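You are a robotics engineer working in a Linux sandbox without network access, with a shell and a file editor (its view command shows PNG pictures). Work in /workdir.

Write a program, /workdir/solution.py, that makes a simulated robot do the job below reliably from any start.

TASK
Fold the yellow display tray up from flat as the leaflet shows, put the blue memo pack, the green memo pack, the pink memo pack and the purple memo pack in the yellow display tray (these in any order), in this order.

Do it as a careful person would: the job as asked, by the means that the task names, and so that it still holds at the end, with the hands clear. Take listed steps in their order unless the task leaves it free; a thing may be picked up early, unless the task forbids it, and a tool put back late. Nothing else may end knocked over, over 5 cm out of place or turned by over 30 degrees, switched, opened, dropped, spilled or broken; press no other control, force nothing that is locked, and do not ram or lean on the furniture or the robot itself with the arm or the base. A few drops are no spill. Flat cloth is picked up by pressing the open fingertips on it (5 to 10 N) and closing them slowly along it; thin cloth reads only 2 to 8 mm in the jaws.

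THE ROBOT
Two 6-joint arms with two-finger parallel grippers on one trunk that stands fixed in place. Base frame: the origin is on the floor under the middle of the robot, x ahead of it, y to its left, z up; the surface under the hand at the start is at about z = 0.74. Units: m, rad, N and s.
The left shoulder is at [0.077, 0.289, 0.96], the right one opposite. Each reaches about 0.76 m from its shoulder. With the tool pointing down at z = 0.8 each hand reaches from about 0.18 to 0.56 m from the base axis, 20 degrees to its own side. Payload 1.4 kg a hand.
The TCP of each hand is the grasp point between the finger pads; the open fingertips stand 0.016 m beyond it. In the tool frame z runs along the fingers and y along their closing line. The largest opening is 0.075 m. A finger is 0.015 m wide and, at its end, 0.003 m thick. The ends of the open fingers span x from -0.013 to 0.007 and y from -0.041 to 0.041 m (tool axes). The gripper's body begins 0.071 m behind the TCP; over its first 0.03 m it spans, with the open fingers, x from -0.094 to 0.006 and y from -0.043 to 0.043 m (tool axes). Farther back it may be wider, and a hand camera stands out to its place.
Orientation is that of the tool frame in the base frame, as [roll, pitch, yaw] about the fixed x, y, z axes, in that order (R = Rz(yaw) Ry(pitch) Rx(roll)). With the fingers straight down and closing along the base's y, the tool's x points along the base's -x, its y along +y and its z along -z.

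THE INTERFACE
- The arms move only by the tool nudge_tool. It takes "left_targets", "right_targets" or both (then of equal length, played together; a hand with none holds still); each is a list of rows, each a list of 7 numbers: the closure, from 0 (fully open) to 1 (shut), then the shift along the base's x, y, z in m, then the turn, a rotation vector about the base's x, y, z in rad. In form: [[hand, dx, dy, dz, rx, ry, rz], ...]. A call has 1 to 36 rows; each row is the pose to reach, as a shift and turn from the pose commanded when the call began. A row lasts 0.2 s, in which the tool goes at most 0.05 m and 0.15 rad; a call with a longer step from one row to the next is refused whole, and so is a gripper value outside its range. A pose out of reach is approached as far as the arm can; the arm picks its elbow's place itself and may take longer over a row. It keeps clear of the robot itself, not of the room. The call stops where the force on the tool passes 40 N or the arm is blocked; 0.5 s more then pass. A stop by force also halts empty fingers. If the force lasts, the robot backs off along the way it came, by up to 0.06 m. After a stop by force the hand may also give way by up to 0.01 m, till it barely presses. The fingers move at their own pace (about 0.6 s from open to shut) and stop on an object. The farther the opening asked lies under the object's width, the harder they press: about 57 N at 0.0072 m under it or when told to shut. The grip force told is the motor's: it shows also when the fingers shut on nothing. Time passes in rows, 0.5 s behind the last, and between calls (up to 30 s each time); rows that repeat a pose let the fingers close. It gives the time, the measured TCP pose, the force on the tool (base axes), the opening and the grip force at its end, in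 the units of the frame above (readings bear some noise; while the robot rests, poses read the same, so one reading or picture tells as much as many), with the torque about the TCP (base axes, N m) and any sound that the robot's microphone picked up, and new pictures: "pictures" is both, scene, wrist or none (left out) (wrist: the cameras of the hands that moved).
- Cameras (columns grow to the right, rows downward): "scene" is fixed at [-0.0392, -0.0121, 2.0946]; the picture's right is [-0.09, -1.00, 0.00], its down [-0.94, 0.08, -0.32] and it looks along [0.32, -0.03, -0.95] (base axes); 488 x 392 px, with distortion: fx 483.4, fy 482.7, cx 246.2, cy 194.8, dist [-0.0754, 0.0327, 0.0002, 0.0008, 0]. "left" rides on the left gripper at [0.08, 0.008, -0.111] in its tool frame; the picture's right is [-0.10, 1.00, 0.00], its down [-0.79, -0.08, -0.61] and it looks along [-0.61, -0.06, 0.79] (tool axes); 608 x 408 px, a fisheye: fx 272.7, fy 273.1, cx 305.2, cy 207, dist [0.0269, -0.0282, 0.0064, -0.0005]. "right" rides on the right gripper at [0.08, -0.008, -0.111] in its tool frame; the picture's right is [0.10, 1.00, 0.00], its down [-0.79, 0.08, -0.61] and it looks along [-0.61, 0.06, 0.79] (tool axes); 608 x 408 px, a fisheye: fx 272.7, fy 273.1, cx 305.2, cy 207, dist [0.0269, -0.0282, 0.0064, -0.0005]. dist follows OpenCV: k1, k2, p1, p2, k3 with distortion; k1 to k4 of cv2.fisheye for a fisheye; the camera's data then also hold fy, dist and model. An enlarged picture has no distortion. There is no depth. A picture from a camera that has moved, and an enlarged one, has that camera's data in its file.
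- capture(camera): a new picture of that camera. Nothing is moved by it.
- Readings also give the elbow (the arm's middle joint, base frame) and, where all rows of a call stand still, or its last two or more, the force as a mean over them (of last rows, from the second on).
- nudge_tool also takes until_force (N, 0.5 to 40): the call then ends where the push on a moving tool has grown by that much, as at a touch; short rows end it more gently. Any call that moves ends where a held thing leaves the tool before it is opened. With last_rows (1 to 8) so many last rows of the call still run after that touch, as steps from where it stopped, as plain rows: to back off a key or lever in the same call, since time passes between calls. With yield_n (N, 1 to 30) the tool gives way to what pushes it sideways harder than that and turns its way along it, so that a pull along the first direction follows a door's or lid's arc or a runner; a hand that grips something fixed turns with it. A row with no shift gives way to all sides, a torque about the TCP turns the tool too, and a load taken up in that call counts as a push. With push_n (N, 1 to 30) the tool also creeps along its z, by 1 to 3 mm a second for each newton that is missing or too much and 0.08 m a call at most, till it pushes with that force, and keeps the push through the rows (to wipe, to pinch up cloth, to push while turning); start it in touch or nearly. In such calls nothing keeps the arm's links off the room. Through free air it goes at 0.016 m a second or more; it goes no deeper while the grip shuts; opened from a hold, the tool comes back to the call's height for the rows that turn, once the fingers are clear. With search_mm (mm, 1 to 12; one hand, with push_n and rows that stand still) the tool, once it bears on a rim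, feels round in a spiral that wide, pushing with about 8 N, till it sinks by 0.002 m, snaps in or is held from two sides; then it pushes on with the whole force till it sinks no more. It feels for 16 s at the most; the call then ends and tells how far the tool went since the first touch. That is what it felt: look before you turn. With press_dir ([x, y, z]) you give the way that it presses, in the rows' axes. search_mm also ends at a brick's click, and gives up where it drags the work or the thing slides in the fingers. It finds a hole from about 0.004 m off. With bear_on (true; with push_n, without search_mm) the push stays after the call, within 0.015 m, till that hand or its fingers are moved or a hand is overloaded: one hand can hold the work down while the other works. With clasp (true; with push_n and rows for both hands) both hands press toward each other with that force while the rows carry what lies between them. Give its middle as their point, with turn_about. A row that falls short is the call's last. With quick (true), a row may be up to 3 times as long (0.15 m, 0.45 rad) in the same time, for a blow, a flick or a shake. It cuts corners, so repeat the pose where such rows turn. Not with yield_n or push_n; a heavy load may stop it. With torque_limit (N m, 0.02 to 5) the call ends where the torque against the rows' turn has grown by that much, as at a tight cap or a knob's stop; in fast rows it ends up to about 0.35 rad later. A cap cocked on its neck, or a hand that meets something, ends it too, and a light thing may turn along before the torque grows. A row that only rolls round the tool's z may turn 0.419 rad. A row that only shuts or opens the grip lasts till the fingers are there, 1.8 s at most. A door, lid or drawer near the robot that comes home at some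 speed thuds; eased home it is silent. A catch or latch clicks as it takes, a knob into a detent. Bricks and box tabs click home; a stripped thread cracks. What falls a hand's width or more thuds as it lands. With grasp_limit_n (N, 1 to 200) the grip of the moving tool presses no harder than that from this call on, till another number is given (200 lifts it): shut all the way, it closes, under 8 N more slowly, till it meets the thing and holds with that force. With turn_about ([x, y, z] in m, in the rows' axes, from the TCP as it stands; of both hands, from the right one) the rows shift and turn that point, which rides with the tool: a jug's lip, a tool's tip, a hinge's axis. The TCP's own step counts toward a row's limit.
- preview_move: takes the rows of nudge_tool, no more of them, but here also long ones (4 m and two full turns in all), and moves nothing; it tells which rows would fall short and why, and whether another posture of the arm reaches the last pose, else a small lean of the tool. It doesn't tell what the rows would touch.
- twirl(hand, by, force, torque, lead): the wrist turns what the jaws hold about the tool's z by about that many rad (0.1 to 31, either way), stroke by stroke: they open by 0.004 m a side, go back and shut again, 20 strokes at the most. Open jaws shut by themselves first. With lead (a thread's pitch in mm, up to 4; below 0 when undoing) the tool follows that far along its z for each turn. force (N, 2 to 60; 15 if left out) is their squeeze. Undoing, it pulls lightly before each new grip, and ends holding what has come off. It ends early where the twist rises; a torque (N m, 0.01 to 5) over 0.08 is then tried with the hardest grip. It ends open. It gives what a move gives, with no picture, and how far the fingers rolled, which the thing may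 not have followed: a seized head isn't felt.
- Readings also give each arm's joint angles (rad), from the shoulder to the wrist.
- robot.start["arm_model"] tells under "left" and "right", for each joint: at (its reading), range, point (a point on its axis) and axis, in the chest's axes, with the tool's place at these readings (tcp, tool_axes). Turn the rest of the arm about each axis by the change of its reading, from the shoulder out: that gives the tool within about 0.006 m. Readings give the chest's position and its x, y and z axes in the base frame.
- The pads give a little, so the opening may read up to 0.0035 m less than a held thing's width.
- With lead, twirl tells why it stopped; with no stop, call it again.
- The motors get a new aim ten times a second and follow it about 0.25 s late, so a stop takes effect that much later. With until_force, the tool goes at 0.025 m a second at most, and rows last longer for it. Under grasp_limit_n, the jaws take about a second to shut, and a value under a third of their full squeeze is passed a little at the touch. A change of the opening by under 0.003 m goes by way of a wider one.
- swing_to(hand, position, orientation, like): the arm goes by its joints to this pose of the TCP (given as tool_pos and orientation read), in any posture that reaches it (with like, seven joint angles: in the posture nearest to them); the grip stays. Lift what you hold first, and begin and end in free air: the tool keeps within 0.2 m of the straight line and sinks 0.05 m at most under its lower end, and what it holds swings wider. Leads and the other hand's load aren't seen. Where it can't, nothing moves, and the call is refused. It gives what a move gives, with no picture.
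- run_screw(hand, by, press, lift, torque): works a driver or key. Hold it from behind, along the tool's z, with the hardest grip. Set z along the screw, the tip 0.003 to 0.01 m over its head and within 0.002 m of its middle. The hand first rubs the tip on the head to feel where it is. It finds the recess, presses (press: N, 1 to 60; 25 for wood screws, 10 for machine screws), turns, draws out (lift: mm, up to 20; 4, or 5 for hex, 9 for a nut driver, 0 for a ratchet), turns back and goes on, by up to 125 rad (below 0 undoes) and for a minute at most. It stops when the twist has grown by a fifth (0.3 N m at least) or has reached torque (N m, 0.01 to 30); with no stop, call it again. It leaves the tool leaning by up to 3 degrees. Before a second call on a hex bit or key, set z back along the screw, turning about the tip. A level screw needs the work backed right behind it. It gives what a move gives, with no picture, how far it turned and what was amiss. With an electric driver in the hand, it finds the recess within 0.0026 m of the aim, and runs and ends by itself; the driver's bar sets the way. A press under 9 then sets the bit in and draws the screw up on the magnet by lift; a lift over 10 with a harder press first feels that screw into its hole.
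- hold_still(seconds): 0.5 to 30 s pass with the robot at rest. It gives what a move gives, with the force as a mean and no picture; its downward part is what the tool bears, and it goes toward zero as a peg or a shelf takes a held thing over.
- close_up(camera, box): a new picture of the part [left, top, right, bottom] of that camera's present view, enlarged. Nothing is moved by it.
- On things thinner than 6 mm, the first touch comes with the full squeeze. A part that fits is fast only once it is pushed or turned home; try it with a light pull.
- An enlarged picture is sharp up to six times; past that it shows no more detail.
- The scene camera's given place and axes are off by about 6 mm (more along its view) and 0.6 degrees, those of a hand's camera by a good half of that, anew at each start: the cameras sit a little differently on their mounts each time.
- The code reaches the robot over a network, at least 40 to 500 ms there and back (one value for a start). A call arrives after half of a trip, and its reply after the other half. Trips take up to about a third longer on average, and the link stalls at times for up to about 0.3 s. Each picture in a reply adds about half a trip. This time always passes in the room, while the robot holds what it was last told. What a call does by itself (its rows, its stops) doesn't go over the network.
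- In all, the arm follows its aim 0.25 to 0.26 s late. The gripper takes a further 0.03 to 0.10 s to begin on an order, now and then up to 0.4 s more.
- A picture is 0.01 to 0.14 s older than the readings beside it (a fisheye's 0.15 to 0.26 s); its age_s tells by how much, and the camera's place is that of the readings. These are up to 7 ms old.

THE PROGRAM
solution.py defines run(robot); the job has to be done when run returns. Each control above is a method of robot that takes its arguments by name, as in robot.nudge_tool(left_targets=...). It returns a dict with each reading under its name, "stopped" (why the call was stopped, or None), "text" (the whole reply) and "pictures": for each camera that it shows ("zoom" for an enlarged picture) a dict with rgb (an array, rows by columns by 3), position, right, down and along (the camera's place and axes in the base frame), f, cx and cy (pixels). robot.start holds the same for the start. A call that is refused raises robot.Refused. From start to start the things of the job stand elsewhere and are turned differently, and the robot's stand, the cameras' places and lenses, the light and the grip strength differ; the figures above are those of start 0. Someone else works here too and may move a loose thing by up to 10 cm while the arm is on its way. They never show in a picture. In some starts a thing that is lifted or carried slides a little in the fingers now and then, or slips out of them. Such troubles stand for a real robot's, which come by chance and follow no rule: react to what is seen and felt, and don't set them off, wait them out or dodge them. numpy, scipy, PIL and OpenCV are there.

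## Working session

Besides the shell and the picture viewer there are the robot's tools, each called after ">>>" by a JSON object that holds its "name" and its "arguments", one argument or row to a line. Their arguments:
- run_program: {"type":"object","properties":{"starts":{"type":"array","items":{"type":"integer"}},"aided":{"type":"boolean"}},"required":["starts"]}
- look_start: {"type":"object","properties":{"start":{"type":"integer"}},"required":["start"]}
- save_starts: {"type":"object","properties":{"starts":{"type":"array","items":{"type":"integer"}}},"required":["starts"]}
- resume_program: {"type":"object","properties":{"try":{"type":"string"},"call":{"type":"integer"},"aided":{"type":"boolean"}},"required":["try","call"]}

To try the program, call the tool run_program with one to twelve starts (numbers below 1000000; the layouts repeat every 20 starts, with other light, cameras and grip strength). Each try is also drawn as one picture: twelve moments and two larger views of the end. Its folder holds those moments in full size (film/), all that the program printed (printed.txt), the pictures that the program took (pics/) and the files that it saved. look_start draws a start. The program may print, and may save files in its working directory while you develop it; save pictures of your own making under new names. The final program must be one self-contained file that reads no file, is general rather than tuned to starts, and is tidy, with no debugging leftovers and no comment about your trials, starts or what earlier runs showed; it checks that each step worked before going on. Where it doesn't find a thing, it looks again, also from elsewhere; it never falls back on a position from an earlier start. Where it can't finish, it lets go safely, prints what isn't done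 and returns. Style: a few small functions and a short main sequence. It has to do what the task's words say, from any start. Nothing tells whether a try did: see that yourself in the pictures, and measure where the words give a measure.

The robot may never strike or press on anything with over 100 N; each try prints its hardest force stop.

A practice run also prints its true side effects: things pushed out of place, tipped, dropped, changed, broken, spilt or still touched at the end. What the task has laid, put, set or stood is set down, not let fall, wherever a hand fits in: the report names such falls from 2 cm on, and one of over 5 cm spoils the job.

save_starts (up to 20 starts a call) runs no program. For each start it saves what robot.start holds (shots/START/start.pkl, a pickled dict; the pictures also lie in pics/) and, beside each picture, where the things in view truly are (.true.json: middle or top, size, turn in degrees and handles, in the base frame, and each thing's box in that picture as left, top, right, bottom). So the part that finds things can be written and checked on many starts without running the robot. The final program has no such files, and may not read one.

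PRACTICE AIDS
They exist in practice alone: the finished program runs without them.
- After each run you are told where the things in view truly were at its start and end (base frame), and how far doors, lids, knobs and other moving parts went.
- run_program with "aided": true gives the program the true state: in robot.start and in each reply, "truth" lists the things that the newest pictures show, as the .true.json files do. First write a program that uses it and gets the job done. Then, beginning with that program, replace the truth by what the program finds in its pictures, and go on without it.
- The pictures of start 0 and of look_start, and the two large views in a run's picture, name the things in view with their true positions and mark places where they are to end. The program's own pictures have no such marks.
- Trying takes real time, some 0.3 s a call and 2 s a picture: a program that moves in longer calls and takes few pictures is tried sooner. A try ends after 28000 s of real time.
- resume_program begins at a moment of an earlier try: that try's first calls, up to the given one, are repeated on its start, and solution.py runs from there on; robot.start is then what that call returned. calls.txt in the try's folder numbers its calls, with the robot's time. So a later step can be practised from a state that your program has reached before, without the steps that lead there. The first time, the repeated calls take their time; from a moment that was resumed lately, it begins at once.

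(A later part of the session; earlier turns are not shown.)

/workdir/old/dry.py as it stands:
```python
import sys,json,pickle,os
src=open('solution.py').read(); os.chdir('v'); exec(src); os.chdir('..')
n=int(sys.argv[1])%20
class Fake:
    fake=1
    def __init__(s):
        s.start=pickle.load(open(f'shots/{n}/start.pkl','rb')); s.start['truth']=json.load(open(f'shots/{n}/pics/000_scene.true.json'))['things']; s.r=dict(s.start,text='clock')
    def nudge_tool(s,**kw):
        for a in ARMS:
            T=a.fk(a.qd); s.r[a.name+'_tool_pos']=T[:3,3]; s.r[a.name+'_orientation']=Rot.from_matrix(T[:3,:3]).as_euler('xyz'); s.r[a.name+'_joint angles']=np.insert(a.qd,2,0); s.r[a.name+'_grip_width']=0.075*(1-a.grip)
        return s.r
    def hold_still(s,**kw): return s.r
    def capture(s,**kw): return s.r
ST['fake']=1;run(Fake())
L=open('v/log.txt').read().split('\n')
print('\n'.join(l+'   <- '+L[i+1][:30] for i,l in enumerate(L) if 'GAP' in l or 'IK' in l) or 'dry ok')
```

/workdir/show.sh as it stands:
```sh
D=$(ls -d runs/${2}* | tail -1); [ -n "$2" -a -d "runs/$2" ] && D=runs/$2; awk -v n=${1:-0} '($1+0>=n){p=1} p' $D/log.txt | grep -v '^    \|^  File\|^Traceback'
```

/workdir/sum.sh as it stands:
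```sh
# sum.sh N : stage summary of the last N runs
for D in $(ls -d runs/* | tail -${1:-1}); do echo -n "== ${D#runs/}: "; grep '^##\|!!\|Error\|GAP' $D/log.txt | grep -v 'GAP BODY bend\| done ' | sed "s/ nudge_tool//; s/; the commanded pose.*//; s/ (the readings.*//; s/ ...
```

>>> {"name": "run_program", "arguments": {
  "starts": [116,105,119,112,101,110],
  "aided": true
}}

```text
start 116: the program ran to its end; ended at 883 s after 353 calls; force stops 2, the hardest at 40 N; side effects: none; picture: runs/070_start116/film.png
truly, at the start (base frame, m): yellow display tray middle [0.447, 0.046, 0.741], turned -110.0 degrees; blue memo pack middle [0.389, 0.402, 0.754], turned 148.0 degrees; yellow display tray inside top [0.451, 0.045, 0.743], turned -110.0 degrees; green memo pack middle [0.572, 0.364, 0.754], turned 176.0 degrees; pink memo pack middle [0.42, -0.288, 0.754], turned 175.0 degrees; purple memo pack middle [0.597, -0.352, 0.754], turned 61.0 degrees; yellow display tray right inner wall middle [0.38, -0.139, 0.741], turned to 0.0 degrees (shut 90.0, open 0.0); yellow display tray right wall top middle [0.389, -0.113, 0.741], turned to 0.0 degrees (shut 90.0, open 0.0); yellow display tray left front ear middle [0.387, 0.238, 0.741], turned to 0.0 degrees (shut 90.0, open 0.0); yellow display tray right outer wall middle [0.398, -0.088, 0.741], turned to 0.0 degrees (shut 90.0, open 0.0); yellow display tray front wall middle [0.331, 0.088, 0.741], turned to 0.0 degrees (shut 90.0, open 0.0); yellow display tray right front ear middle [0.278, -0.063, 0.741], turned to 0.0 degrees (shut 90.0, open 0.0); yellow display tray right back ear middle [0.507, -0.145, 0.741], turned to 0.0 degrees (shut 90.0, open 0.0); yellow display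 tray left outer wall middle [0.495, 0.181, 0.741], turned to 0.0 degrees (shut 90.0, open 0.0); yellow display tray left wall top middle [0.505, 0.206, 0.741], turned to 0.0 degrees (shut 90.0, open 0.0); yellow display tray left inner wall middle [0.514, 0.232, 0.741], turned to 0.0 degrees (shut 90.0, open 0.0)
truly, at the end (base frame, m): yellow display tray middle [0.371, -0.002, 0.741], turned -92.0 degrees; blue memo pack middle [0.419, 0.054, 0.757], turned -1.0 degrees; yellow display tray inside top [0.375, -0.003, 0.743], turned -92.0 degrees; green memo pack middle [0.339, 0.053, 0.757], turned -2.0 degrees; pink memo pack middle [0.409, -0.054, 0.757], turned 178.0 degrees; purple memo pack middle [0.329, -0.051, 0.757], turned 178.0 degrees; yellow display tray left wall top middle [0.375, 0.113, 0.79], turned to 80.9 degrees (shut 90.0, open 0.0); yellow display tray left outer wall middle [0.375, 0.116, 0.766], turned to 89.5 degrees (shut 90.0, open 0.0); yellow display tray right wall top middle [0.367, -0.118, 0.79], turned to 83.1 degrees (shut 90.0, open 0.0); yellow display tray left back ear middle [0.429, 0.111, 0.765], turned to 89.7 degrees (shut 90.0, open 0.0); yellow display tray left inner wall middle [0.375, 0.109, 0.767], turned to 98.1 degrees (shut 90.0, open 0.0); yellow display tray left front ear middle [0.319, 0.114, 0.767], turned to 89.7 degrees (shut 90.0, open 0.0); yellow display tray right outer wall middle [0.367, -0.121, 0.766], turned to 89.4 degrees (shut 90.0, open 0.0); yellow display tray right back ear middle [0.422, -0.119, 0.765], turned to 89.7 degrees (shut 90.0, open 0.0); yellow display tray right inner wall middle [0.367, -0.114, 0.767], turned to 96.0 degrees (shut 90.0, open 0.0); yellow display tray right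 front ear middle [0.311, -0.116, 0.767], turned to 89.7 degrees (shut 90.0, open 0.0)
truly, parts that move: yellow display tray right inner wall turns from 90 (shut) to 0 (open) degrees: 0 at the start, 0 to 109 on the way, 96 at the end; yellow display tray right wall top turns from 90 (shut) to 0 (open) degrees: 0 at the start, -0.3 to 99.9 on the way, 83.1 at the end; yellow display tray left front ear turns from 90 (shut) to 0 (open) degrees: 0 at the start, -9.1 to 145.5 on the way, 89.7 at the end; yellow display tray right outer wall turns from 90 (shut) to 0 (open) degrees: 0 at the start, 0 to 91.2 on the way, 89.4 at the end; yellow display tray front wall turns from 90 (shut) to 0 (open) degrees: 0 at the start, 0 to 136.4 on the way, 86.2 at the end; yellow display tray right front ear turns from 90 (shut) to 0 (open) degrees: 0 at the start, -9.1 to 145.8 on the way, 89.7 at the end; yellow display tray right back ear turns from 90 (shut) to 0 (open) degrees: 0 at the start, 0 to 163.2 on the way, 89.7 at the end; yellow display tray left outer wall turns from 90 (shut) to 0 (open) degrees: 0 at the start, 0 to 91.4 on the way, 89.5 at the end

start 105: the program ran to its end; ended at 620 s after 280 calls; force stops 0; side effects: none; picture: runs/070_start105/film.png
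truly, at the start (base frame, m): yellow display tray middle [0.338, -0.1, 0.741], turned 80.0 degrees; blue memo pack middle [0.252, 0.253, 0.754], turned -101.0 degrees; yellow display tray inside top [0.334, -0.1, 0.743], turned 80.0 degrees; green memo pack middle [0.432, 0.32, 0.754], turned -21.0 degrees; pink memo pack middle [0.258, -0.434, 0.754], turned -56.0 degrees; purple memo pack middle [0.451, -0.444, 0.754], turned 73.0 degrees; yellow display tray left wall top middle [0.308, -0.268, 0.741], turned to 0.0 degrees (shut 90.0, open 0.0); yellow display tray left inner wall middle [0.303, -0.294, 0.741], turned to 0.0 degrees (shut 90.0, open 0.0); yellow display tray left outer wall middle [0.313, -0.241, 0.741], turned to 0.0 degrees (shut 90.0, open 0.0); yellow display tray right back ear middle [0.247, 0.078, 0.741], turned to 0.0 degrees (shut 90.0, open 0.0); yellow display tray right outer wall middle [0.364, 0.04, 0.741], turned to 0.0 degrees (shut 90.0, open 0.0); yellow display tray right wall top middle [0.368, 0.067, 0.741], turned to 0.0 degrees (shut 90.0, open 0.0); yellow display tray left front ear middle [0.43, -0.279, 0.741], turned to 0.0 degrees (shut 90.0, open 0.0); yellow display tray right inner wall middle [0.373, 0.093, 0.741], turned to 0.0 degrees (shut 90.0, open 0.0); yellow display tray left back ear middle [0.19, -0.236, 0.741], turned to 0.0 degrees (shut 90.0, open 0.0); yellow display tray back wall middle [0.217, -0.079, 0.741], turned to 0.0 degrees (shut 90.0, open 0.0)
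truly, at the end (base frame, m): yellow display tray middle [0.338, -0.1, 0.741], turned 80.0 degrees; blue memo pack middle [0.191, 0.198, 0.754], turned -101.0 degrees; yellow display tray inside top [0.334, -0.1, 0.743], turned 80.0 degrees; green memo pack middle [0.444, 0.363, 0.754], turned -21.0 degrees; pink memo pack middle [0.258, -0.434, 0.754], turned -56.0 degrees; purple memo pack middle [0.451, -0.444, 0.754], turned 73.0 degrees; yellow display tray right back ear middle [0.247, 0.078, 0.741], turned to 0.0 degrees (shut 90.0, open 0.0); yellow display tray right inner wall middle [0.373, 0.093, 0.741], turned to 0.0 degrees (shut 90.0, open 0.0); yellow display tray right wall top middle [0.368, 0.067, 0.741], turned to 0.0 degrees (shut 90.0, open 0.0); yellow display tray right outer wall middle [0.364, 0.04, 0.741], turned to 0.0 degrees (shut 90.0, open 0.0); yellow display tray left front ear middle [0.43, -0.279, 0.741], turned to 0.0 degrees (shut 90.0, open 0.0); yellow display tray back wall middle [0.217, -0.079, 0.741], turned to 0.0 degrees (shut 90.0, open 0.0); yellow display tray left inner wall middle [0.303, -0.294, 0.741], turned to 0.0 degrees (shut 90.0, open 0.0); yellow display tray left wall top middle [0.308, -0.268, 0.741], turned to 0.0 degrees (shut 90.0, open 0.0); yellow display tray left outer wall middle [0.313, -0.241, 0.741], turned to 0.0 degrees (shut 90.0, open 0.0); yellow display tray right front ear middle [0.486, 0.035, 0.741], turned to 0.0 degrees (shut 90.0, open 0.0)
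truly, parts that move: yellow display tray left wall top turns from 90 (shut) to 0 (open) degrees: 0 at the start, 0 to 0 on the way, 0 at the end; yellow display tray left inner wall turns from 90 (shut) to 0 (open) degrees: 0 at the start, 0 to 0 on the way, 0 at the end; yellow display tray left outer wall turns from 90 (shut) to 0 (open) degrees: 0 at the start, 0 to 0 on the way, 0 at the end; yellow display tray right back ear turns from 90 (shut) to 0 (open) degrees: 0 at the start, 0 to 0 on the way, 0 at the end; yellow display tray right outer wall turns from 90 (shut) to 0 (open) degrees: 0 at the start, 0 to 0 on the way, 0 at the end; yellow display tray right wall top turns from 90 (shut) to 0 (open) degrees: 0 at the start, 0 to 0 on the way, 0 at the end; yellow display tray left front ear turns from 90 (shut) to 0 (open) degrees: 0 at the start, 0 to 0 on the way, 0 at the end; yellow display tray right inner wall turns from 90 (shut) to 0 (open) degrees: 0 at the start, 0 to 0 on the way, 0 at the end
Not done, nor what comes after it: fold the long walls up (a pose was out of reach)

start 119: the program ran to its end; ended at 863 s after 339 calls; force stops 3, the hardest at 40 N; side effects: none; picture: runs/070_start119/film.png
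truly, at the start (base frame, m): yellow display tray middle [0.382, -0.085, 0.741], turned -86.0 degrees; blue memo pack middle [0.282, 0.224, 0.754], turned 19.0 degrees; yellow display tray inside top [0.386, -0.085, 0.743], turned -86.0 degrees; green memo pack middle [0.382, 0.372, 0.754], turned 137.0 degrees; pink memo pack middle [0.294, -0.392, 0.754], turned -37.0 degrees; purple memo pack middle [0.451, -0.398, 0.754], turned 109.0 degrees; yellow display tray left wall top middle [0.37, 0.084, 0.741], turned to 0.0 degrees (shut 90.0, open 0.0); yellow display tray left inner wall middle [0.368, 0.111, 0.741], turned to 0.0 degrees (shut 90.0, open 0.0); yellow display tray left outer wall middle [0.372, 0.057, 0.741], turned to 0.0 degrees (shut 90.0, open 0.0); yellow display tray right outer wall middle [0.392, -0.227, 0.741], turned to 0.0 degrees (shut 90.0, open 0.0); yellow display tray right wall top middle [0.394, -0.255, 0.741], turned to 0.0 degrees (shut 90.0, open 0.0); yellow display tray left front ear middle [0.249, 0.066, 0.741], turned to 0.0 degrees (shut 90.0, open 0.0); yellow display tray right front ear middle [0.272, -0.253, 0.741], turned to 0.0 degrees (shut 90.0, open 0.0); yellow display tray right inner wall middle [0.396, -0.282, 0.741], turned to 0.0 degrees (shut 90.0, open 0.0); yellow display tray front wall middle [0.259, -0.094, 0.741], turned to 0.0 degrees (shut 90.0, open 0.0); yellow display tray left back ear middle [0.492, 0.083, 0.741], turned to 0.0 degrees (shut 90.0, open 0.0)
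truly, at the end (base frame, m): yellow display tray middle [0.375, 0.003, 0.741], turned -88.0 degrees; blue memo pack middle [0.412, 0.052, 0.757], turned 2.0 degrees; yellow display tray inside top [0.379, 0.003, 0.743], turned -88.0 degrees; green memo pack middle [0.332, 0.057, 0.757], turned 2.0 degrees; pink memo pack middle [0.336, -0.048, 0.757], turned 2.0 degrees; purple memo pack middle [0.416, -0.049, 0.757], turned -178.0 degrees; yellow display tray left wall top middle [0.37, 0.118, 0.79], turned to 80.6 degrees (shut 90.0, open 0.0); yellow display tray right wall top middle [0.38, -0.112, 0.79], turned to 82.5 degrees (shut 90.0, open 0.0); yellow display tray left outer wall middle [0.37, 0.121, 0.766], turned to 89.5 degrees (shut 90.0, open 0.0); yellow display tray left back ear middle [0.424, 0.12, 0.765], turned to 89.7 degrees (shut 90.0, open 0.0); yellow display tray left inner wall middle [0.37, 0.114, 0.767], turned to 98.4 degrees (shut 90.0, open 0.0); yellow display tray right outer wall middle [0.38, -0.115, 0.766], turned to 89.4 degrees (shut 90.0, open 0.0); yellow display tray left front ear middle [0.314, 0.116, 0.767], turned to 89.7 degrees (shut 90.0, open 0.0); yellow display tray right back ear middle [0.434, -0.11, 0.765], turned to 89.7 degrees (shut 90.0, open 0.0); yellow display tray right inner wall middle [0.379, -0.108, 0.767], turned to 96.5 degrees (shut 90.0, open 0.0); yellow display tray right front ear middle [0.324, -0.114, 0.767], turned to 89.7 degrees (shut 90.0, open 0.0)
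truly, parts that move: yellow display tray left wall top turns from 90 (shut) to 0 (open) degrees: 0 at the start, -0.1 to 99.2 on the way, 80.6 at the end; yellow display tray left inner wall turns from 90 (shut) to 0 (open) degrees: 0 at the start, 0 to 110.1 on the way, 98.4 at the end; yellow display tray left outer wall turns from 90 (shut) to 0 (open) degrees: 0 at the start, 0 to 91.2 on the way, 89.5 at the end; yellow display tray right outer wall turns from 90 (shut) to 0 (open) degrees: 0 at the start, -2.6 to 91 on the way, 89.4 at the end; yellow display tray right wall top turns from 90 (shut) to 0 (open) degrees: 0 at the start, -0.4 to 99.3 on the way, 82.5 at the end; yellow display tray left front ear turns from 90 (shut) to 0 (open) degrees: 0 at the start, -2.1 to 155.5 on the way, 89.7 at the end; yellow display tray right front ear turns from 90 (shut) to 0 (open) degrees: 0 at the start, -2.1 to 140.2 on the way, 89.7 at the end; yellow display tray right inner wall turns from 90 (shut) to 0 (open) degrees: 0 at the start, 0 to 108.1 on the way, 96.5 at the end

start 112: the program ran to its end; ended at 955 s after 370 calls; force stops 0; side effects: none; picture: runs/070_start112/film.png
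truly, at the start (base frame, m): yellow display tray middle [0.377, -0.124, 0.741], turned 91.0 degrees; blue memo pack middle [0.451, 0.154, 0.754], turned 177.0 degrees; yellow display tray inside top [0.373, -0.125, 0.743], turned 91.0 degrees; green memo pack middle [0.287, 0.349, 0.754], turned 168.0 degrees; pink memo pack middle [0.269, -0.498, 0.754], turned -90.0 degrees; purple memo pack middle [0.417, -0.5, 0.754], turned -149.0 degrees; yellow display tray right back ear middle [0.252, 0.032, 0.741], turned to 0.0 degrees (shut 90.0, open 0.0); yellow display tray right outer wall middle [0.374, 0.018, 0.741], turned to 0.0 degrees (shut 90.0, open 0.0); yellow display tray right wall top middle [0.373, 0.045, 0.741], turned to 0.0 degrees (shut 90.0, open 0.0); yellow display tray right inner wall middle [0.373, 0.072, 0.741], turned to 0.0 degrees (shut 90.0, open 0.0); yellow display tray left back ear middle [0.259, -0.287, 0.741], turned to 0.0 degrees (shut 90.0, open 0.0); yellow display tray left outer wall middle [0.381, -0.267, 0.741], turned to 0.0 degrees (shut 90.0, open 0.0); yellow display tray back wall middle [0.254, -0.127, 0.741], turned to 0.0 degrees (shut 90.0, open 0.0); yellow display tray left wall top middle [0.381, -0.294, 0.741], turned to 0.0 degrees (shut 90.0, open 0.0); yellow display tray left inner wall middle [0.382, -0.321, 0.741], turned to 0.0 degrees (shut 90.0, open 0.0); yellow display tray right front ear middle [0.495, 0.038, 0.741], turned to 0.0 degrees (shut 90.0, open 0.0)
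truly, at the end (base frame, m): yellow display tray middle [0.385, 0.005, 0.741], turned 90.0 degrees; blue memo pack middle [0.429, 0.059, 0.757], turned 0.0 degrees; yellow display tray inside top [0.381, 0.005, 0.743], turned 90.0 degrees; green memo pack middle [0.349, 0.063, 0.757], turned 0.0 degrees; pink memo pack middle [0.344, -0.048, 0.757], turned -1.0 degrees; purple memo pack middle [0.426, -0.049, 0.757], turned 0.0 degrees; yellow display tray right wall top middle [0.385, 0.12, 0.79], turned to 80.6 degrees (shut 90.0, open 0.0); yellow display tray left wall top middle [0.385, -0.11, 0.79], turned to 80.4 degrees (shut 90.0, open 0.0); yellow display tray right outer wall middle [0.385, 0.123, 0.766], turned to 89.5 degrees (shut 90.0, open 0.0); yellow display tray right front ear middle [0.439, 0.12, 0.765], turned to 89.7 degrees (shut 90.0, open 0.0); yellow display tray right inner wall middle [0.385, 0.116, 0.767], turned to 98.4 degrees (shut 90.0, open 0.0); yellow display tray left outer wall middle [0.384, -0.114, 0.766], turned to 89.5 degrees (shut 90.0, open 0.0); yellow display tray right back ear middle [0.329, 0.12, 0.767], turned to 89.7 degrees (shut 90.0, open 0.0); yellow display tray left front ear middle [0.439, -0.11, 0.765], turned to 89.7 degrees (shut 90.0, open 0.0); yellow display tray left inner wall middle [0.385, -0.107, 0.767], turned to 98.7 degrees (shut 90.0, open 0.0); yellow display tray left back ear middle [0.329, -0.11, 0.767], turned to 89.7 degrees (shut 90.0, open 0.0)
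truly, parts that move: yellow display tray right back ear turns from 90 (shut) to 0 (open) degrees: 0 at the start, -8.8 to 148.4 on the way, 89.7 at the end; yellow display tray right outer wall turns from 90 (shut) to 0 (open) degrees: 0 at the start, 0 to 91 on the way, 89.5 at the end; yellow display tray right wall top turns from 90 (shut) to 0 (open) degrees: 0 at the start, -0.2 to 99.6 on the way, 80.6 at the end; yellow display tray right inner wall turns from 90 (shut) to 0 (open) degrees: 0 at the start, 0 to 110.2 on the way, 98.4 at the end; yellow display tray left back ear turns from 90 (shut) to 0 (open) degrees: 0 at the start, -8.8 to 147.9 on the way, 89.7 at the end; yellow display tray left outer wall turns from 90 (shut) to 0 (open) degrees: 0 at the start, -0.1 to 91.7 on the way, 89.5 at the end; yellow display tray back wall turns from 90 (shut) to 0 (open) degrees: 0 at the start, 0 to 133 on the way, 86.1 at the end; yellow display tray left wall top turns from 90 (shut) to 0 (open) degrees: 0 at the start, -0.4 to 98.9 on the way, 80.4 at the end

start 101: the program ran to its end; ended at 1039 s after 402 calls; force stops 1, the hardest at 40 N; side effects: none; picture: runs/070_start101/film.png
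truly, at the start (base frame, m): yellow display tray middle [0.358, -0.041, 0.741], turned -86.0 degrees; blue memo pack middle [0.297, 0.305, 0.754], turned 113.0 degrees; yellow display tray inside top [0.362, -0.04, 0.743], turned -86.0 degrees; green memo pack middle [0.547, 0.327, 0.754], turned 66.0 degrees; pink memo pack middle [0.316, -0.339, 0.754], turned 38.0 degrees; purple memo pack middle [0.487, -0.34, 0.754], turned -24.0 degrees; yellow display tray right outer wall middle [0.369, -0.183, 0.741], turned to 0.0 degrees (shut 90.0, open 0.0); yellow display tray right wall top middle [0.371, -0.21, 0.741], turned to 0.0 degrees (shut 90.0, open 0.0); yellow display tray right inner wall middle [0.373, -0.237, 0.741], turned to 0.0 degrees (shut 90.0, open 0.0); yellow display tray right front ear middle [0.249, -0.21, 0.741], turned to 0.0 degrees (shut 90.0, open 0.0); yellow display tray right back ear middle [0.492, -0.191, 0.741], turned to 0.0 degrees (shut 90.0, open 0.0); yellow display tray left front ear middle [0.224, 0.109, 0.741], turned to 0.0 degrees (shut 90.0, open 0.0); yellow display tray front wall middle [0.235, -0.05, 0.741], turned to 0.0 degrees (shut 90.0, open 0.0); yellow display tray left outer wall middle [0.347, 0.101, 0.741], turned to 0.0 degrees (shut 90.0, open 0.0); yellow display tray left wall top middle [0.345, 0.129, 0.741], turned to 0.0 degrees (shut 90.0, open 0.0); yellow display tray back wall middle [0.481, -0.031, 0.741], turned to 0.0 degrees (shut 90.0, open 0.0)
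truly, at the end (base frame, m): yellow display tray middle [0.356, 0.008, 0.741], turned -92.0 degrees; blue memo pack middle [0.399, 0.058, 0.757], turned -2.0 degrees; yellow display tray inside top [0.36, 0.008, 0.743], turned -92.0 degrees; green memo pack middle [0.317, 0.063, 0.757], turned -2.0 degrees; pink memo pack middle [0.394, -0.042, 0.757], turned 178.0 degrees; purple memo pack middle [0.313, -0.047, 0.757], turned -2.0 degrees; yellow display tray left wall top middle [0.359, 0.124, 0.789], turned to 94.7 degrees (shut 90.0, open 0.0); yellow display tray right wall top middle [0.352, -0.107, 0.79], turned to 84.3 degrees (shut 90.0, open 0.0); yellow display tray left outer wall middle [0.359, 0.127, 0.766], turned to 89.4 degrees (shut 90.0, open 0.0); yellow display tray left back ear middle [0.414, 0.122, 0.766], turned to 89.7 degrees (shut 90.0, open 0.0); yellow display tray left inner wall middle [0.359, 0.12, 0.765], turned to 84.4 degrees (shut 90.0, open 0.0); yellow display tray left front ear middle [0.304, 0.125, 0.767], turned to 89.7 degrees (shut 90.0, open 0.0); yellow display tray right back ear middle [0.408, -0.108, 0.766], turned to 89.7 degrees (shut 90.0, open 0.0); yellow display tray right outer wall middle [0.352, -0.11, 0.766], turned to 89.4 degrees (shut 90.0, open 0.0); yellow display tray right inner wall middle [0.353, -0.103, 0.767], turned to 94.8 degrees (shut 90.0, open 0.0); yellow display tray right front ear middle [0.297, -0.105, 0.767], turned to 89.7 degrees (shut 90.0, open 0.0)
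truly, parts that move: yellow display tray right outer wall turns from 90 (shut) to 0 (open) degrees: 0 at the start, -0.1 to 91.8 on the way, 89.4 at the end; yellow display tray right wall top turns from 90 (shut) to 0 (open) degrees: 0 at the start, -0.5 to 98.9 on the way, 84.3 at the end; yellow display tray right inner wall turns from 90 (shut) to 0 (open) degrees: 0 at the start, 0 to 110.4 on the way, 94.8 at the end; yellow display tray right front ear turns from 90 (shut) to 0 (open) degrees: 0 at the start, -4.6 to 149.7 on the way, 89.7 at the end; yellow display tray right back ear turns from 90 (shut) to 0 (open) degrees: 0 at the start, -0.1 to 150.3 on the way, 89.7 at the end; yellow display tray left front ear turns from 90 (shut) to 0 (open) degrees: 0 at the start, -4.6 to 140.8 on the way, 89.7 at the end; yellow display tray front wall turns from 90 (shut) to 0 (open) degrees: 0 at the start, 0 to 136.6 on the way, 86.1 at the end; yellow display tray left outer wall turns from 90 (shut) to 0 (open) degrees: 0 at the start, 0 to 91.2 on the way, 89.4 at the end

start 110: the program ran to its end; ended at 1053 s after 374 calls; force stops 0; side effects: none; picture: runs/070_start110/film.png
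truly, at the start (base frame, m): yellow display tray middle [0.407, -0.028, 0.741], turned -75.0 degrees; blue memo pack middle [0.265, 0.334, 0.754], turned 126.0 degrees; yellow display tray inside top [0.411, -0.027, 0.743], turned -75.0 degrees; green memo pack middle [0.515, 0.284, 0.754], turned 143.0 degrees; pink memo pack middle [0.274, -0.313, 0.754], turned -170.0 degrees; purple memo pack middle [0.532, -0.32, 0.754], turned -156.0 degrees; yellow display tray right front ear middle [0.331, -0.214, 0.741], turned to 0.0 degrees (shut 90.0, open 0.0); yellow display tray right outer wall middle [0.444, -0.166, 0.741], turned to 0.0 degrees (shut 90.0, open 0.0); yellow display tray right wall top middle [0.451, -0.192, 0.741], turned to 0.0 degrees (shut 90.0, open 0.0); yellow display tray right inner wall middle [0.458, -0.218, 0.741], turned to 0.0 degrees (shut 90.0, open 0.0); yellow display tray front wall middle [0.288, -0.06, 0.741], turned to 0.0 degrees (shut 90.0, open 0.0); yellow display tray left front ear middle [0.249, 0.095, 0.741], turned to 0.0 degrees (shut 90.0, open 0.0); yellow display tray left outer wall middle [0.371, 0.109, 0.741], turned to 0.0 degrees (shut 90.0, open 0.0); yellow display tray left wall top middle [0.364, 0.136, 0.741], turned to 0.0 degrees (shut 90.0, open 0.0); yellow display tray left inner wall middle [0.357, 0.162, 0.741], turned to 0.0 degrees (shut 90.0, open 0.0); yellow display tray right back ear middle [0.566, -0.151, 0.741], turned to 0.0 degrees (shut 90.0, open 0.0)
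truly, at the end (base frame, m): yellow display tray middle [0.374, 0.006, 0.741], turned -92.0 degrees; blue memo pack middle [0.337, 0.06, 0.757], turned -2.0 degrees; yellow display tray inside top [0.378, 0.006, 0.743], turned -92.0 degrees; green memo pack middle [0.416, 0.059, 0.757], turned -1.0 degrees; pink memo pack middle [0.414, -0.05, 0.757], turned -1.0 degrees; purple memo pack middle [0.333, -0.05, 0.757], turned -1.0 degrees; yellow display tray left wall top middle [0.377, 0.121, 0.79], turned to 80.7 degrees (shut 90.0, open 0.0); yellow display tray right wall top middle [0.371, -0.109, 0.79], turned to 82.1 degrees (shut 90.0, open 0.0); yellow display tray left front ear middle [0.321, 0.122, 0.767], turned to 89.7 degrees (shut 90.0, open 0.0); yellow display tray left outer wall middle [0.377, 0.124, 0.766], turned to 89.5 degrees (shut 90.0, open 0.0); yellow display tray left inner wall middle [0.377, 0.117, 0.767], turned to 98.4 degrees (shut 90.0, open 0.0); yellow display tray right outer wall middle [0.371, -0.113, 0.766], turned to 89.4 degrees (shut 90.0, open 0.0); yellow display tray right inner wall middle [0.371, -0.106, 0.767], turned to 97.0 degrees (shut 90.0, open 0.0); yellow display tray right front ear middle [0.315, -0.108, 0.767], turned to 89.7 degrees (shut 90.0, open 0.0); yellow display tray front wall middle [0.273, 0.009, 0.766], turned to 86.1 degrees (shut 90.0, open 0.0); yellow display tray back wall middle [0.473, 0.003, 0.766], turned to 89.2 degrees (shut 90.0, open 0.0)
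truly, parts that move: yellow display tray right front ear turns from 90 (shut) to 0 (open) degrees: 0 at the start, -10.3 to 145.8 on the way, 89.7 at the end; yellow display tray right outer wall turns from 90 (shut) to 0 (open) degrees: 0 at the start, 0 to 90.7 on the way, 89.4 at the end; yellow display tray right wall top turns from 90 (shut) to 0 (open) degrees: 0 at the start, -0.3 to 98.9 on the way, 82.1 at the end; yellow display tray right inner wall turns from 90 (shut) to 0 (open) degrees: 0 at the start, 0 to 106.9 on the way, 97 at the end; yellow display tray front wall turns from 90 (shut) to 0 (open) degrees: 0 at the start, 0 to 135.7 on the way, 86.1 at the end; yellow display tray left front ear turns from 90 (shut) to 0 (open) degrees: 0 at the start, -10.3 to 144.4 on the way, 89.7 at the end; yellow display tray left outer wall turns from 90 (shut) to 0 (open) degrees: 0 at the start, 0 to 90.8 on the way, 89.5 at the end; yellow display tray left wall top turns from 90 (shut) to 0 (open) degrees: 0 at the start, -0.1 to 99.6 on the way, 80.7 at the end
```

```bash
cd /workdir; sh sum.sh 6; for d in runs/070_*; do echo $d; grep "lock_flap:78[79]" $d/log.txt | sed 's/ T\[.*\] / /; s/[fb]w=[0-9]* //g; s/[rl][fb]e=[0-9]* //g' | cut -c1-130; done
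```

```text
== 070_start101: walls 20;walls 36;walls 54;109 ['r4 (left) 40 N;walls 118;walls 136;walls 154;walls 181;ears-1 202;ears1 222;flap1 238;flap-1 254;270 ['r5 (left) left;275 cc;end1 276;292 ['r6 (right) left;296 cc;end-1 297;packs 320;packs 343;packs 368;packs 391;
== 070_start105: walls 20;GAP BODY close:933 (-17, 'left', 3, 3);GAP BODY slide:955 (-17, 'left', 10, 1);40 ["left hand out of reach, approached as far as the arm can: row 1 (row 1: the arm would meet the robot's body; short by 0.018 m and 0.052 rad)"];T('a pose was out of reach');GAP BODY let:605 (-17, 'left', 3, 2);GAP BODY let:605 (-17, 'left', 3, 0);GAP BODY overhead:567 (-9, 'left', 3, 0);GAP BODY close:933 (-7, 'left', 1, 8);GAP BODY close:933 (-15, 'left', 3, 0);GAP BODY slide:955 (-17, 'left', 10, 1);62 ["left hand out of reach, approached as far as the arm can: row 1 (row 1: the arm would meet the robot's body; short by 0.005 m and 0.0 rad)"];T('a pose was out of reach');GAP BODY let:605 (-17, 'left', 3, 2);GAP BODY overhead:567 (-9, 'left', 3, 0);GAP BODY close:933 (-7, 'left', 1, 16);GAP BODY close:933 (-15, 'left', 3, 0);76 ["left hand out of reach, approached as far as the arm can: row 2 (row 2: the arm would meet the robot's body; short by 0.02 m and 0.0 rad)"];T('a pose was out of reach');GAP BODY let:605 (-17, 'left', 3, 2);GAP BODY let:605 (-17, 'left', 3, 0);78 ["left hand out of reach, approached as far as the arm can: row 1 (row 1: the arm would meet the robot's body; short by 0.004 m and 0.017 rad)"];GAP BODY let:605 (-10, 'left', 3, 0);GAP BODY let:605 (-17, 'left', 3, 2);GAP BODY overhead:567 (-8, 'left', 3, 0);GAP BODY close:933 (-7, 'left', 1, 16);GAP BODY close:933 (-15, 'left', 3, 0);92 ["left hand out of reach, approached as far as the arm can: row 3 (row 3: the arm would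 meet the robot's body; short by 0.01 m and 0.0 rad)"];T('a pose was out of reach');GAP BODY let:605 (-17, 'left', 3, 2);GAP BODY let:605 (-17, 'left', 3, 0);GAP BODY overhead:567 (-9, 'left', 3, 0);GAP BODY close:933 (-14, 'left', 3, 16);GAP BODY close:933 (-15, 'left', 3, 0);106 ["left hand out of reach, approached as far as the arm can: row 2 (row 2: the arm would meet the robot's body; short by 0.012 m and 0.017 rad)"];T('a pose was out of reach');GAP BODY let:605 (-5, 'left', 3, 0);GAP BODY let:605 (-17, 'left', 3, 2);GAP BODY overhead:567 (-10, 'left', 3, 0);GAP BODY close:933 (-7, 'left', 1, 16);GAP BODY close:933 (-15, 'left', 3, 0);120 ["left hand out of reach, approached as far as the arm can: row 2 (row 2: the arm would meet the robot's body; short by 0.005 m and 0.0 rad)"];T('a pose was out of reach');GAP BODY let:605 (-17, 'left', 3, 2);GAP BODY let:605 (-17, 'left', 3, 0);GAP BODY overhead:567 (-9, 'left', 3, 0);GAP BODY close:933 (-7, 'left', 1, 16);GAP BODY close:933 (-15, 'left', 3, 0);GAP BODY slide:955 (-17, 'left', 10, 1);136 ["left hand out of reach, approached as far as the arm can: row 1 (row 1: the arm would meet the robot's body; short by 0.009 m and 0.035 rad)"];T('a pose was out of reach');GAP BODY let:605 (-18, 'left', 7, 2);GAP BODY overhead:567 (-10, 'left', 3, 0);GAP BODY close:933 (-7, 'left', 1, 16);GAP BODY close:933 (-16, 'left', 3, 0);GAP BODY slide:955 (-16, 'left', 10, 1);152 ["left hand out of reach, approached as far as the arm can: row 1 (row 1: the arm would meet the robot's body; short by 0.012 m and 0.052 rad)"];T('a pose was out of reach');GAP BODY let:605 (-17, 'left', 3, 2);GAP BODY let:605 (-17, 'left', 3, 0);GAP BODY overhead:567 (-9, 'left', 3, 0);GAP BODY close:933 (-7, 'left', 1, 16);GAP BODY close:933 (-16, 'left', 3,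 0);GAP BODY slide:955 (-17, 'left', 10, 1);168 ["left hand out of reach, approached as far as the arm can: row 1 (row 1: the arm would meet the robot's body; short by 0.012 m and 0.035 rad)"];T('a pose was out of reach');GAP BODY let:605 (-17, 'left', 3, 2);GAP BODY overhead:567 (-9, 'left', 3, 0);GAP BODY close:933 (-7, 'left', 1, 16);GAP BODY close:933 (-15, 'left', 3, 0);GAP BODY slide:955 (-16, 'left', 10, 1);184 ["left hand out of reach, approached as far as the arm can: row 1 (row 1: the arm would meet the robot's body; short by 0.011 m and 0.035 rad)"];T('a pose was out of reach');GAP BODY let:605 (-17, 'left', 3, 2);GAP BODY let:605 (-17, 'left', 3, 0);GAP BODY overhead:567 (-9, 'left', 3, 0);GAP BODY close:933 (-7, 'left', 1, 16);GAP BODY close:933 (-15, 'left', 3, 0);198 ["left hand out of reach, approached as far as the arm can: row 3 (row 3: the arm would meet the robot's body; short by 0.007 m and 0.0 rad)"];T('a pose was out of reach');GAP BODY let:605 (-17, 'left', 3, 2);GAP BODY overhead:567 (-9, 'left', 3, 0);GAP BODY close:933 (-7, 'left', 1, 16);GAP BODY close:933 (-15, 'left', 3, 0);GAP BODY slide:955 (-17, 'left', 10, 1);214 ["left hand out of reach, approached as far as the arm can: row 1 (row 1: the arm would meet the robot's body; short by 0.011 m and 0.035 rad)"];T('a pose was out of reach');GAP BODY let:605 (-17, 'left', 3, 2);GAP BODY let:605 (-17, 'left', 3, 0);216 ["left hand out of reach, approached as far as the arm can: row 1 (row 1: the arm would meet the robot's body; short by 0.009 m and 0.035 rad)"];GAP BODY let:605 (-8, 'left', 3, 0);GAP BODY let:605 (-16, 'left', 3, 2);GAP BODY overhead:567 (-8, 'left', 3, 0);GAP BODY close:933 (-7, 'left', 1, 16);GAP BODY close:933 (-15, 'left', 3, 0);230 ["left hand out of reach, approached as far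 as the arm can: row 2 (row 2: the arm would meet the robot's body; short by 0.008 m and 0.0 rad)"];T('a pose was out of reach');GAP BODY let:605 (-17, 'left', 3, 2);GAP BODY let:605 (-17, 'left', 3, 0);GAP BODY overhead:567 (-9, 'left', 3, 0);GAP BODY close:933 (-7, 'left', 1, 16);GAP BODY close:933 (-15, 'left', 3, 0);GAP BODY slide:955 (-17, 'left', 10, 1);246 ["left hand out of reach, approached as far as the arm can: row 1 (row 1: the arm would meet the robot's body; short by 0.011 m and 0.052 rad)"];T('a pose was out of reach');GAP BODY let:605 (-17, 'left', 3, 2);GAP BODY overhead:567 (-9, 'left', 3, 0);GAP BODY close:933 (-7, 'left', 1, 16);GAP BODY close:933 (-15, 'left', 3, 0);260 ["left hand out of reach, approached as far as the arm can: row 3 (row 3: the arm would meet the robot's body; short by 0.011 m and 0.0 rad)"];T('a pose was out of reach');GAP BODY let:605 (-17, 'left', 3, 2);GAP BODY let:605 (-17, 'left', 3, 0);262 ["left hand out of reach, approached as far as the arm can: row 1 (row 1: the arm would meet the robot's body; short by 0.004 m and 0.017 rad)"];GAP BODY let:605 (-8, 'left', 3, 0);GAP BODY let:605 (-17, 'left', 3, 2);GAP BODY overhead:567 (-8, 'left', 3, 0);GAP BODY close:933 (-13, 'left', 3, 16);GAP BODY close:933 (-15, 'left', 3, 0);GAP BODY slide:955 (-17, 'left', 10, 1);278 ["left hand out of reach, approached as far as the arm can: row 2 (row 2: the arm would meet the robot's body; short by 0.003 m and 0.0 rad)"];T('a pose was out of reach');GAP BODY let:605 (-18, 'left', 7, 2);GAP BODY let:605 (-17, 'left', 3, 0);
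== 070_start110: walls 20;walls 36;walls 52;walls 70;walls 133;ears-1 154;ears1 174;flap1 190;flap-1 206;226 cc;end1 227;245 cc;end-1 248;packs 271;packs 295;packs 318;packs 334;packs 357;
== 070_start112: walls 20;walls 38;walls 56;walls 120;ears-1 140;ears1 160;flap1 176;flap-1 192;213 cc;end1 213;231 cc;end-1 234;packs 258;packs 281;packs 297;packs 320;packs 336;packs 359;
== 070_start116: walls 20;walls 38;61 ['r2 (left) 40 N;63 ['r4 (left) 40 N;walls 103;ears-1 123;ears1 143;flap1 159;flap-1 175;193 cc;end1 196;214 cc;end-1 217;packs 240;packs 263;packs 279;packs 303;packs 319;packs 342;
== 070_start119: walls 21;walls 39;walls 101;103 ['r4 (left) 40 N;104 ['r5 (left) 40 N;ears-1 124;ears1 144;flap1 160;flap-1 176;197 cc;end1 197;213 ['r5 (right) left;216 cc;219 ['r14 (right) 40 N;end-1 220;packs 243;packs 266;packs 289;packs 305;packs 328;
runs/070_start101
275 lock_flap:787 L[-1 102 54] e[-0 -5 14] F[3 -0 10] w6.5 rO=43 lO=90 lT=80 lI=98
276 lock_flap:789 L[-0 105 51] e[0 -3 1] F[1 -2 24] w6.3 rO=43 lO=89 lT=95 lI=84
296 lock_flap:787 R[1 -108 52] e[1 2 12] F[1 -1 10] w5.5 z1 t0 rO=90 rT=81 rI=98 lO=89 lT=95 lI=84
297 lock_flap:789 R[3 -112 50] e[3 -1 0] F[-1 -0 26] w5.4 z1 t0 rO=89 rT=84 rI=95 lO=89 lT=95 lI=84
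runs/070_start105
runs/070_start110
226 lock_flap:787 L[-1 108 52] e[-1 -1 12] F[-0 1 9] w5.5 rO=42 lO=90 lT=80 lI=99
227 lock_flap:789 L[-0 112 50] e[-0 3 -0] F[-1 0 27] w5.3 rO=42 lO=90 lT=80 lI=98
247 lock_flap:787 R[0 -111 49] e[0 -1 9] F[1 -1 8] w5.5 rO=90 rT=80 rI=99 lO=90 lT=81 lI=98
248 lock_flap:789 R[-1 -111 46] e[-1 -1 -4] F[1 -0 25] w5.5 rO=90 rT=82 rI=97 lO=90 lT=81 lI=98
runs/070_start112
212 lock_flap:787 L[1 111 52] e[1 1 12] F[1 1 9] w5.5 rO=43 lO=90 lT=78 lI=101
213 lock_flap:789 L[-1 111 49] e[-1 1 -1] F[1 -0 26] w5.5 rO=43 lO=90 lT=80 lI=98
233 lock_flap:787 R[1 -110 52] e[1 -1 12] F[1 -1 9] w5.5 rO=90 rT=80 rI=99 lO=90 lT=81 lI=98
234 lock_flap:789 R[0 -110 49] e[0 -1 -1] F[-1 -2 26] w5.5 rO=90 rT=80 rI=99 lO=90 lT=81 lI=98
runs/070_start116
195 lock_flap:787 L[-2 105 51] e[-2 -2 11] F[0 0 9] w6.7 z1 t0 rO=43 lO=90 lT=81 lI=98
196 lock_flap:789 L[-1 108 48] e[-0 1 -2] F[-2 0 26] w6.4 z1 t0 rO=43 lO=90 lT=81 lI=98
216 lock_flap:787 R[-0 -106 48] e[-1 1 8] F[1 -2 11] w5.5 rO=90 rT=80 rI=99 lO=90 lT=81 lI=98
217 lock_flap:789 R[-1 -107 47] e[-1 -0 -3] F[-1 0 27] w5.5 rO=90 rT=83 rI=96 lO=90 lT=81 lI=98
runs/070_start119
196 lock_flap:787 L[-0 106 53] e[0 2 13] F[1 0 9] w5.7 rO=42 lO=90 lT=80 lI=99
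197 lock_flap:789 L[-1 106 51] e[-0 2 1] F[-1 2 29] w5.7 rO=42 lO=90 lT=80 lI=98
218 lock_flap:787 R[-2 -111 49] e[-2 0 9] F[2 0 10] w7.0 rO=90 rT=81 rI=98 lO=90 lT=81 lI=98
220 lock_flap:789 R[-1 -115 45] e[-1 -4 -5] F[1 1 26] w6.5 rO=90 rT=83 rI=98 lO=90 lT=81 lI=98
```

```bash
cd /workdir && sh show.sh 20 070_start105 | head -22 | cut -c1-190; cat dry.py
```

```text
20 slide_pack:955 L[22 475 26] e[0 6 -1] F[-5 -3 4] w20.0 T[338 -100 -10] 
## walls_up () went 20
21 let_go:605 R[115 -245 249] e[0 1 -0] F[-4 0 -2] w18.0 T[338 -100 -10] 
22 let_go:605 L[21 475 84] e[-0 1 0] F[0 -0 -2] w58.1 T[338 -100 -10] 
23 overhead:567 R[128 -51 165] e[0 -0 -0] F[-4 -3 -0] w0.0 L[-62 263 171] e[0 -0 1] F[2 0 -2] w0.0 T[338 -100 -10] 
   fit [24, 25] r 459 455 d [0.2 0.3 0.3] [336 -100 -9] off [0.2 -0.5 0.4 0.1 -0.3 -0.4] dr [1 -7 3 -3 -0 -1]
   fit [24, 25] r 459 454 d [-0 -0 0] [336 -100 -9] off [0.2 -0.5 0.4 0.1 -0.3 -0.5] dr [1 -7 3 -3 -0 -1]
   fit [24, 25] r 459 454 d [-0 -0 -0] [336 -100 -9] off [0.2 -0.5 0.4 0 -0.3 -0.5] dr [1 -7 3 -3 -0 -1]
   fit [24, 25] r 456 448 d [2.8 0.2 -0.3] [330 -100 -9] fw=6 off [0 -0.4 0.3 0.9 -0.9 -0.2] dr [1 -7 3 -3 -0 -1]
   fit [24, 25] r 456 454 d [-0.8 -0.2 -0.4] [332 -100 -9] fw=4 off [0.1 -0.4 0.3 0.6 -0.8 -0.3] dr [1 -7 3 -3 -0 -1]
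   fit [24, 25] r 436 370 d [9 1.3 1 ] [317 -101 -10] fw=28 off [-0.4 -0.6 -0.1 3.2 -2.2 0.3] dr [1 -7 3 -3 -0 -1]
   fit [24, 25] r 452 400 d [-0.9 -0.3 -3.1] [320 -101 -10] fw=18 off [-0.6 -0.2 0.1 2.4 -1.9 0.5] dr [1 -7 3 -3 -0 -1]
   fit [24, 25] r 456 448 d [-1.2 -0.2 0.9] [338 -100 -9] bw=6 off [0.2 -0.6 0.4 -0.1 -0.2 -0.5] dr [1 -7 3 -3 -0 -1]
   fit [24, 25] r 459 454 d [0.7 0 -0.4] [337 -100 -9] bw=2 off [0.2 -0.5 0.4 0 -0.3 -0.4] dr [1 -7 3 -3 -0 -1]
   fit [24, 25] r 407 349 d [-10.8 -3.3 -9.2] [348 -98 -7] bw=34 off [0.5 0.3 1.3 -1.8 -0.5 -1.5] dr [1 -7 3 -3 -0 -1]
   fit [24, 25] r 441 367 d [4.1 0.1 8.2] [345 -98 -8] bw=22 off [0.3 -0.5 0.7 -1.1 -0.4 -1.2] dr [1 -7 3 -3 -0 -1]
   fit [24, 25] r 459 454 d [-0 -0 0] [336 -100 -9] off [0.2 -0.5 0.4 0.1 -0.3 -0.5] dr [1 -7 3 -3 -0 -1]
   fit [24, 25] r 459 454 d [-0 -0 -0] [336 -100 -9] off [0.2 -0.5 0.4 0 -0.3 -0.5] dr [1 -7 3 -3 -0 -1]
26 find_packs:868 R[-12 -227 250] e[0 -3 -0] F[3 1 2] w0.0 L[-109 408 250] e[-0 -0 0] F[-4 -1 -2] w0.0 T[338 -100 -10] 
29 find_packs:868 R[108 -244 249] e[-4 2 -1] F[-4 0 -2] w0.0 L[3 466 251] e[-1 -0 1] F[-3 -1 -2] w0.0 T[338 -100 -10] 
   packs 4 bl[239 256 -5]171 T[252 253 0]169 gr[437 368 -15]71 T[444 363 0]69 pi[255 -436 0]34 T[258 -434 0]34 pu[458 -447 -15]165 T[451 -444 0]163
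32 close_in:933 L[-151 338 104] e[-1 2 -1] F[-1 2 2] w20.0 T[338 -100 -10] 
# dry.py home_x [slack wall] : offline reach/gap check of the fold
import sys,json,pickle,os
os.system('cat src/*.py dev.py > v/lib.py'); os.chdir('v'); RESUME=(0,None); exec(compile(open('lib.py').read(),'v/lib.py','exec')); os.chdir('..')
n=10
class Fake:
    Refused=KeyError
    def __init__(s):
        s.start=pickle.load(open(f'shots/{n}/start.pkl','rb')); s.r=dict(s.start,text='clock',stopped=None)
    def nudge_tool(s,**kw):
        for a in ARMS:
            if a.name+'_targets' not in kw: continue
            q=ST['plan'][a];T=a.forward(q)[0]; s.r[a.name+'_tool_pos']=T[:3,3]; s.r[a.name+'_orientation']=Rotation.from_matrix(T[:3,:3]).as_euler('xyz'); s.r[a.name+'_joint angles']=np.insert(q,2,0); s.r[a.name+'_grip_width']=0.075*(1-kw[a.name+'_targets'][-1][0])
        return s.r
    def capture(s,**kw): return s.r
def expect(c,t):
    if not c and 'reach' in t: ST['far']=ST.get('far',set())|{[f.name for f in traceback.extract_stack()][-5]}
def look(*a): pass
def blank_ready(*a): return True
ST['fake']=1; robot=Spy(Fake()); arms=L,R=Arm(robot,LEFT),Arm(robot,RIGHT); L.other,R.other=R,L; tray=Tray(); Tray.find=lambda *a:None
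tray.place=tray.home=np.array([float(sys.argv[1]),0,0]); slack=int((sys.argv+[1])[2])
def go(step,*a): step(arms,tray,*a); let_go(arms); survey(arms,tray)
survey(arms,tray)
if slack==2:
    for p in ((.369,-.019,20),(.412,-.182,23),(.364,.115,15),(.328,.114,-14),(.387,.013,27),(.447,.046,-20),(.307,-.121,-19),(.474,-.104,28),(.338,-.1,-10)):
        tray.place=np.r_[p[:2],np.radians(p[2])]; say('GAP --',p); go(slide_blank); go(hands_found); tray.home[0]=.36
elif slack:
    go(walls_up); tray.angles['wall',slack]=56
    def slack_wall(t): return slack
    for e in(RIGHT,LEFT): go(ears_in,e); tray.angles['wall',slack]=56
    for e in(LEFT,RIGHT): go(flap_up,e)
    for e in(LEFT,RIGHT): go(end_closed,e)
else:
    for x,y,t in((.21,-.38,0),(.22,-.25,0),(.24,-.52,0),(.71,-.2,0),(.7,-.43,0),(.45,-.15,0),(.3,-.3,0),(.3,-.55,-.6),(.3,-.55,.9),(.3,-.55,1.1),(.52,-.3,1.9),(.52,-.3,1.7),(.44,-.55,0)):
        F=on_table(x,y,t); say('GAP --',x,y,t)
        def pack_in(v,c): return 3,F
        p,V=find_packs(arms)
        if graspable(R,tray,{'pink':F},'pink'): pick_pack(R,p,'pink'); lay_pack(R,tray,(41 if t>1 else -41,-47))
        else: slide_pack(R,p,'pink',np.array([.4,-.4,.74]))
        let_go(arms); survey(arms,tray)
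T=open('v/log.txt').read()
print('\n'.join(l for l in T.split('\n') if 'GAP' in l or 'LIMIT' in l)[:1500] or 'dry ok',ST.get('far',''))
```

```bash
cd /workdir && python3 - <<'E'
import glob
from PIL import Image
fs=sorted(glob.glob('runs/070_start105/film/*'))
a,b=Image.open(fs[0]),Image.open(fs[1])
W=Image.new('RGB',(a.width*2,a.height)); W.paste(a,(0,0)); W.paste(b,(a.width,0)); W.save('v/a.png'); print(fs[:2],W.size)
E
```

```text
['runs/070_start105/film/00_0s.png', 'runs/070_start105/film/01_28s.png'] (1280, 400)
```

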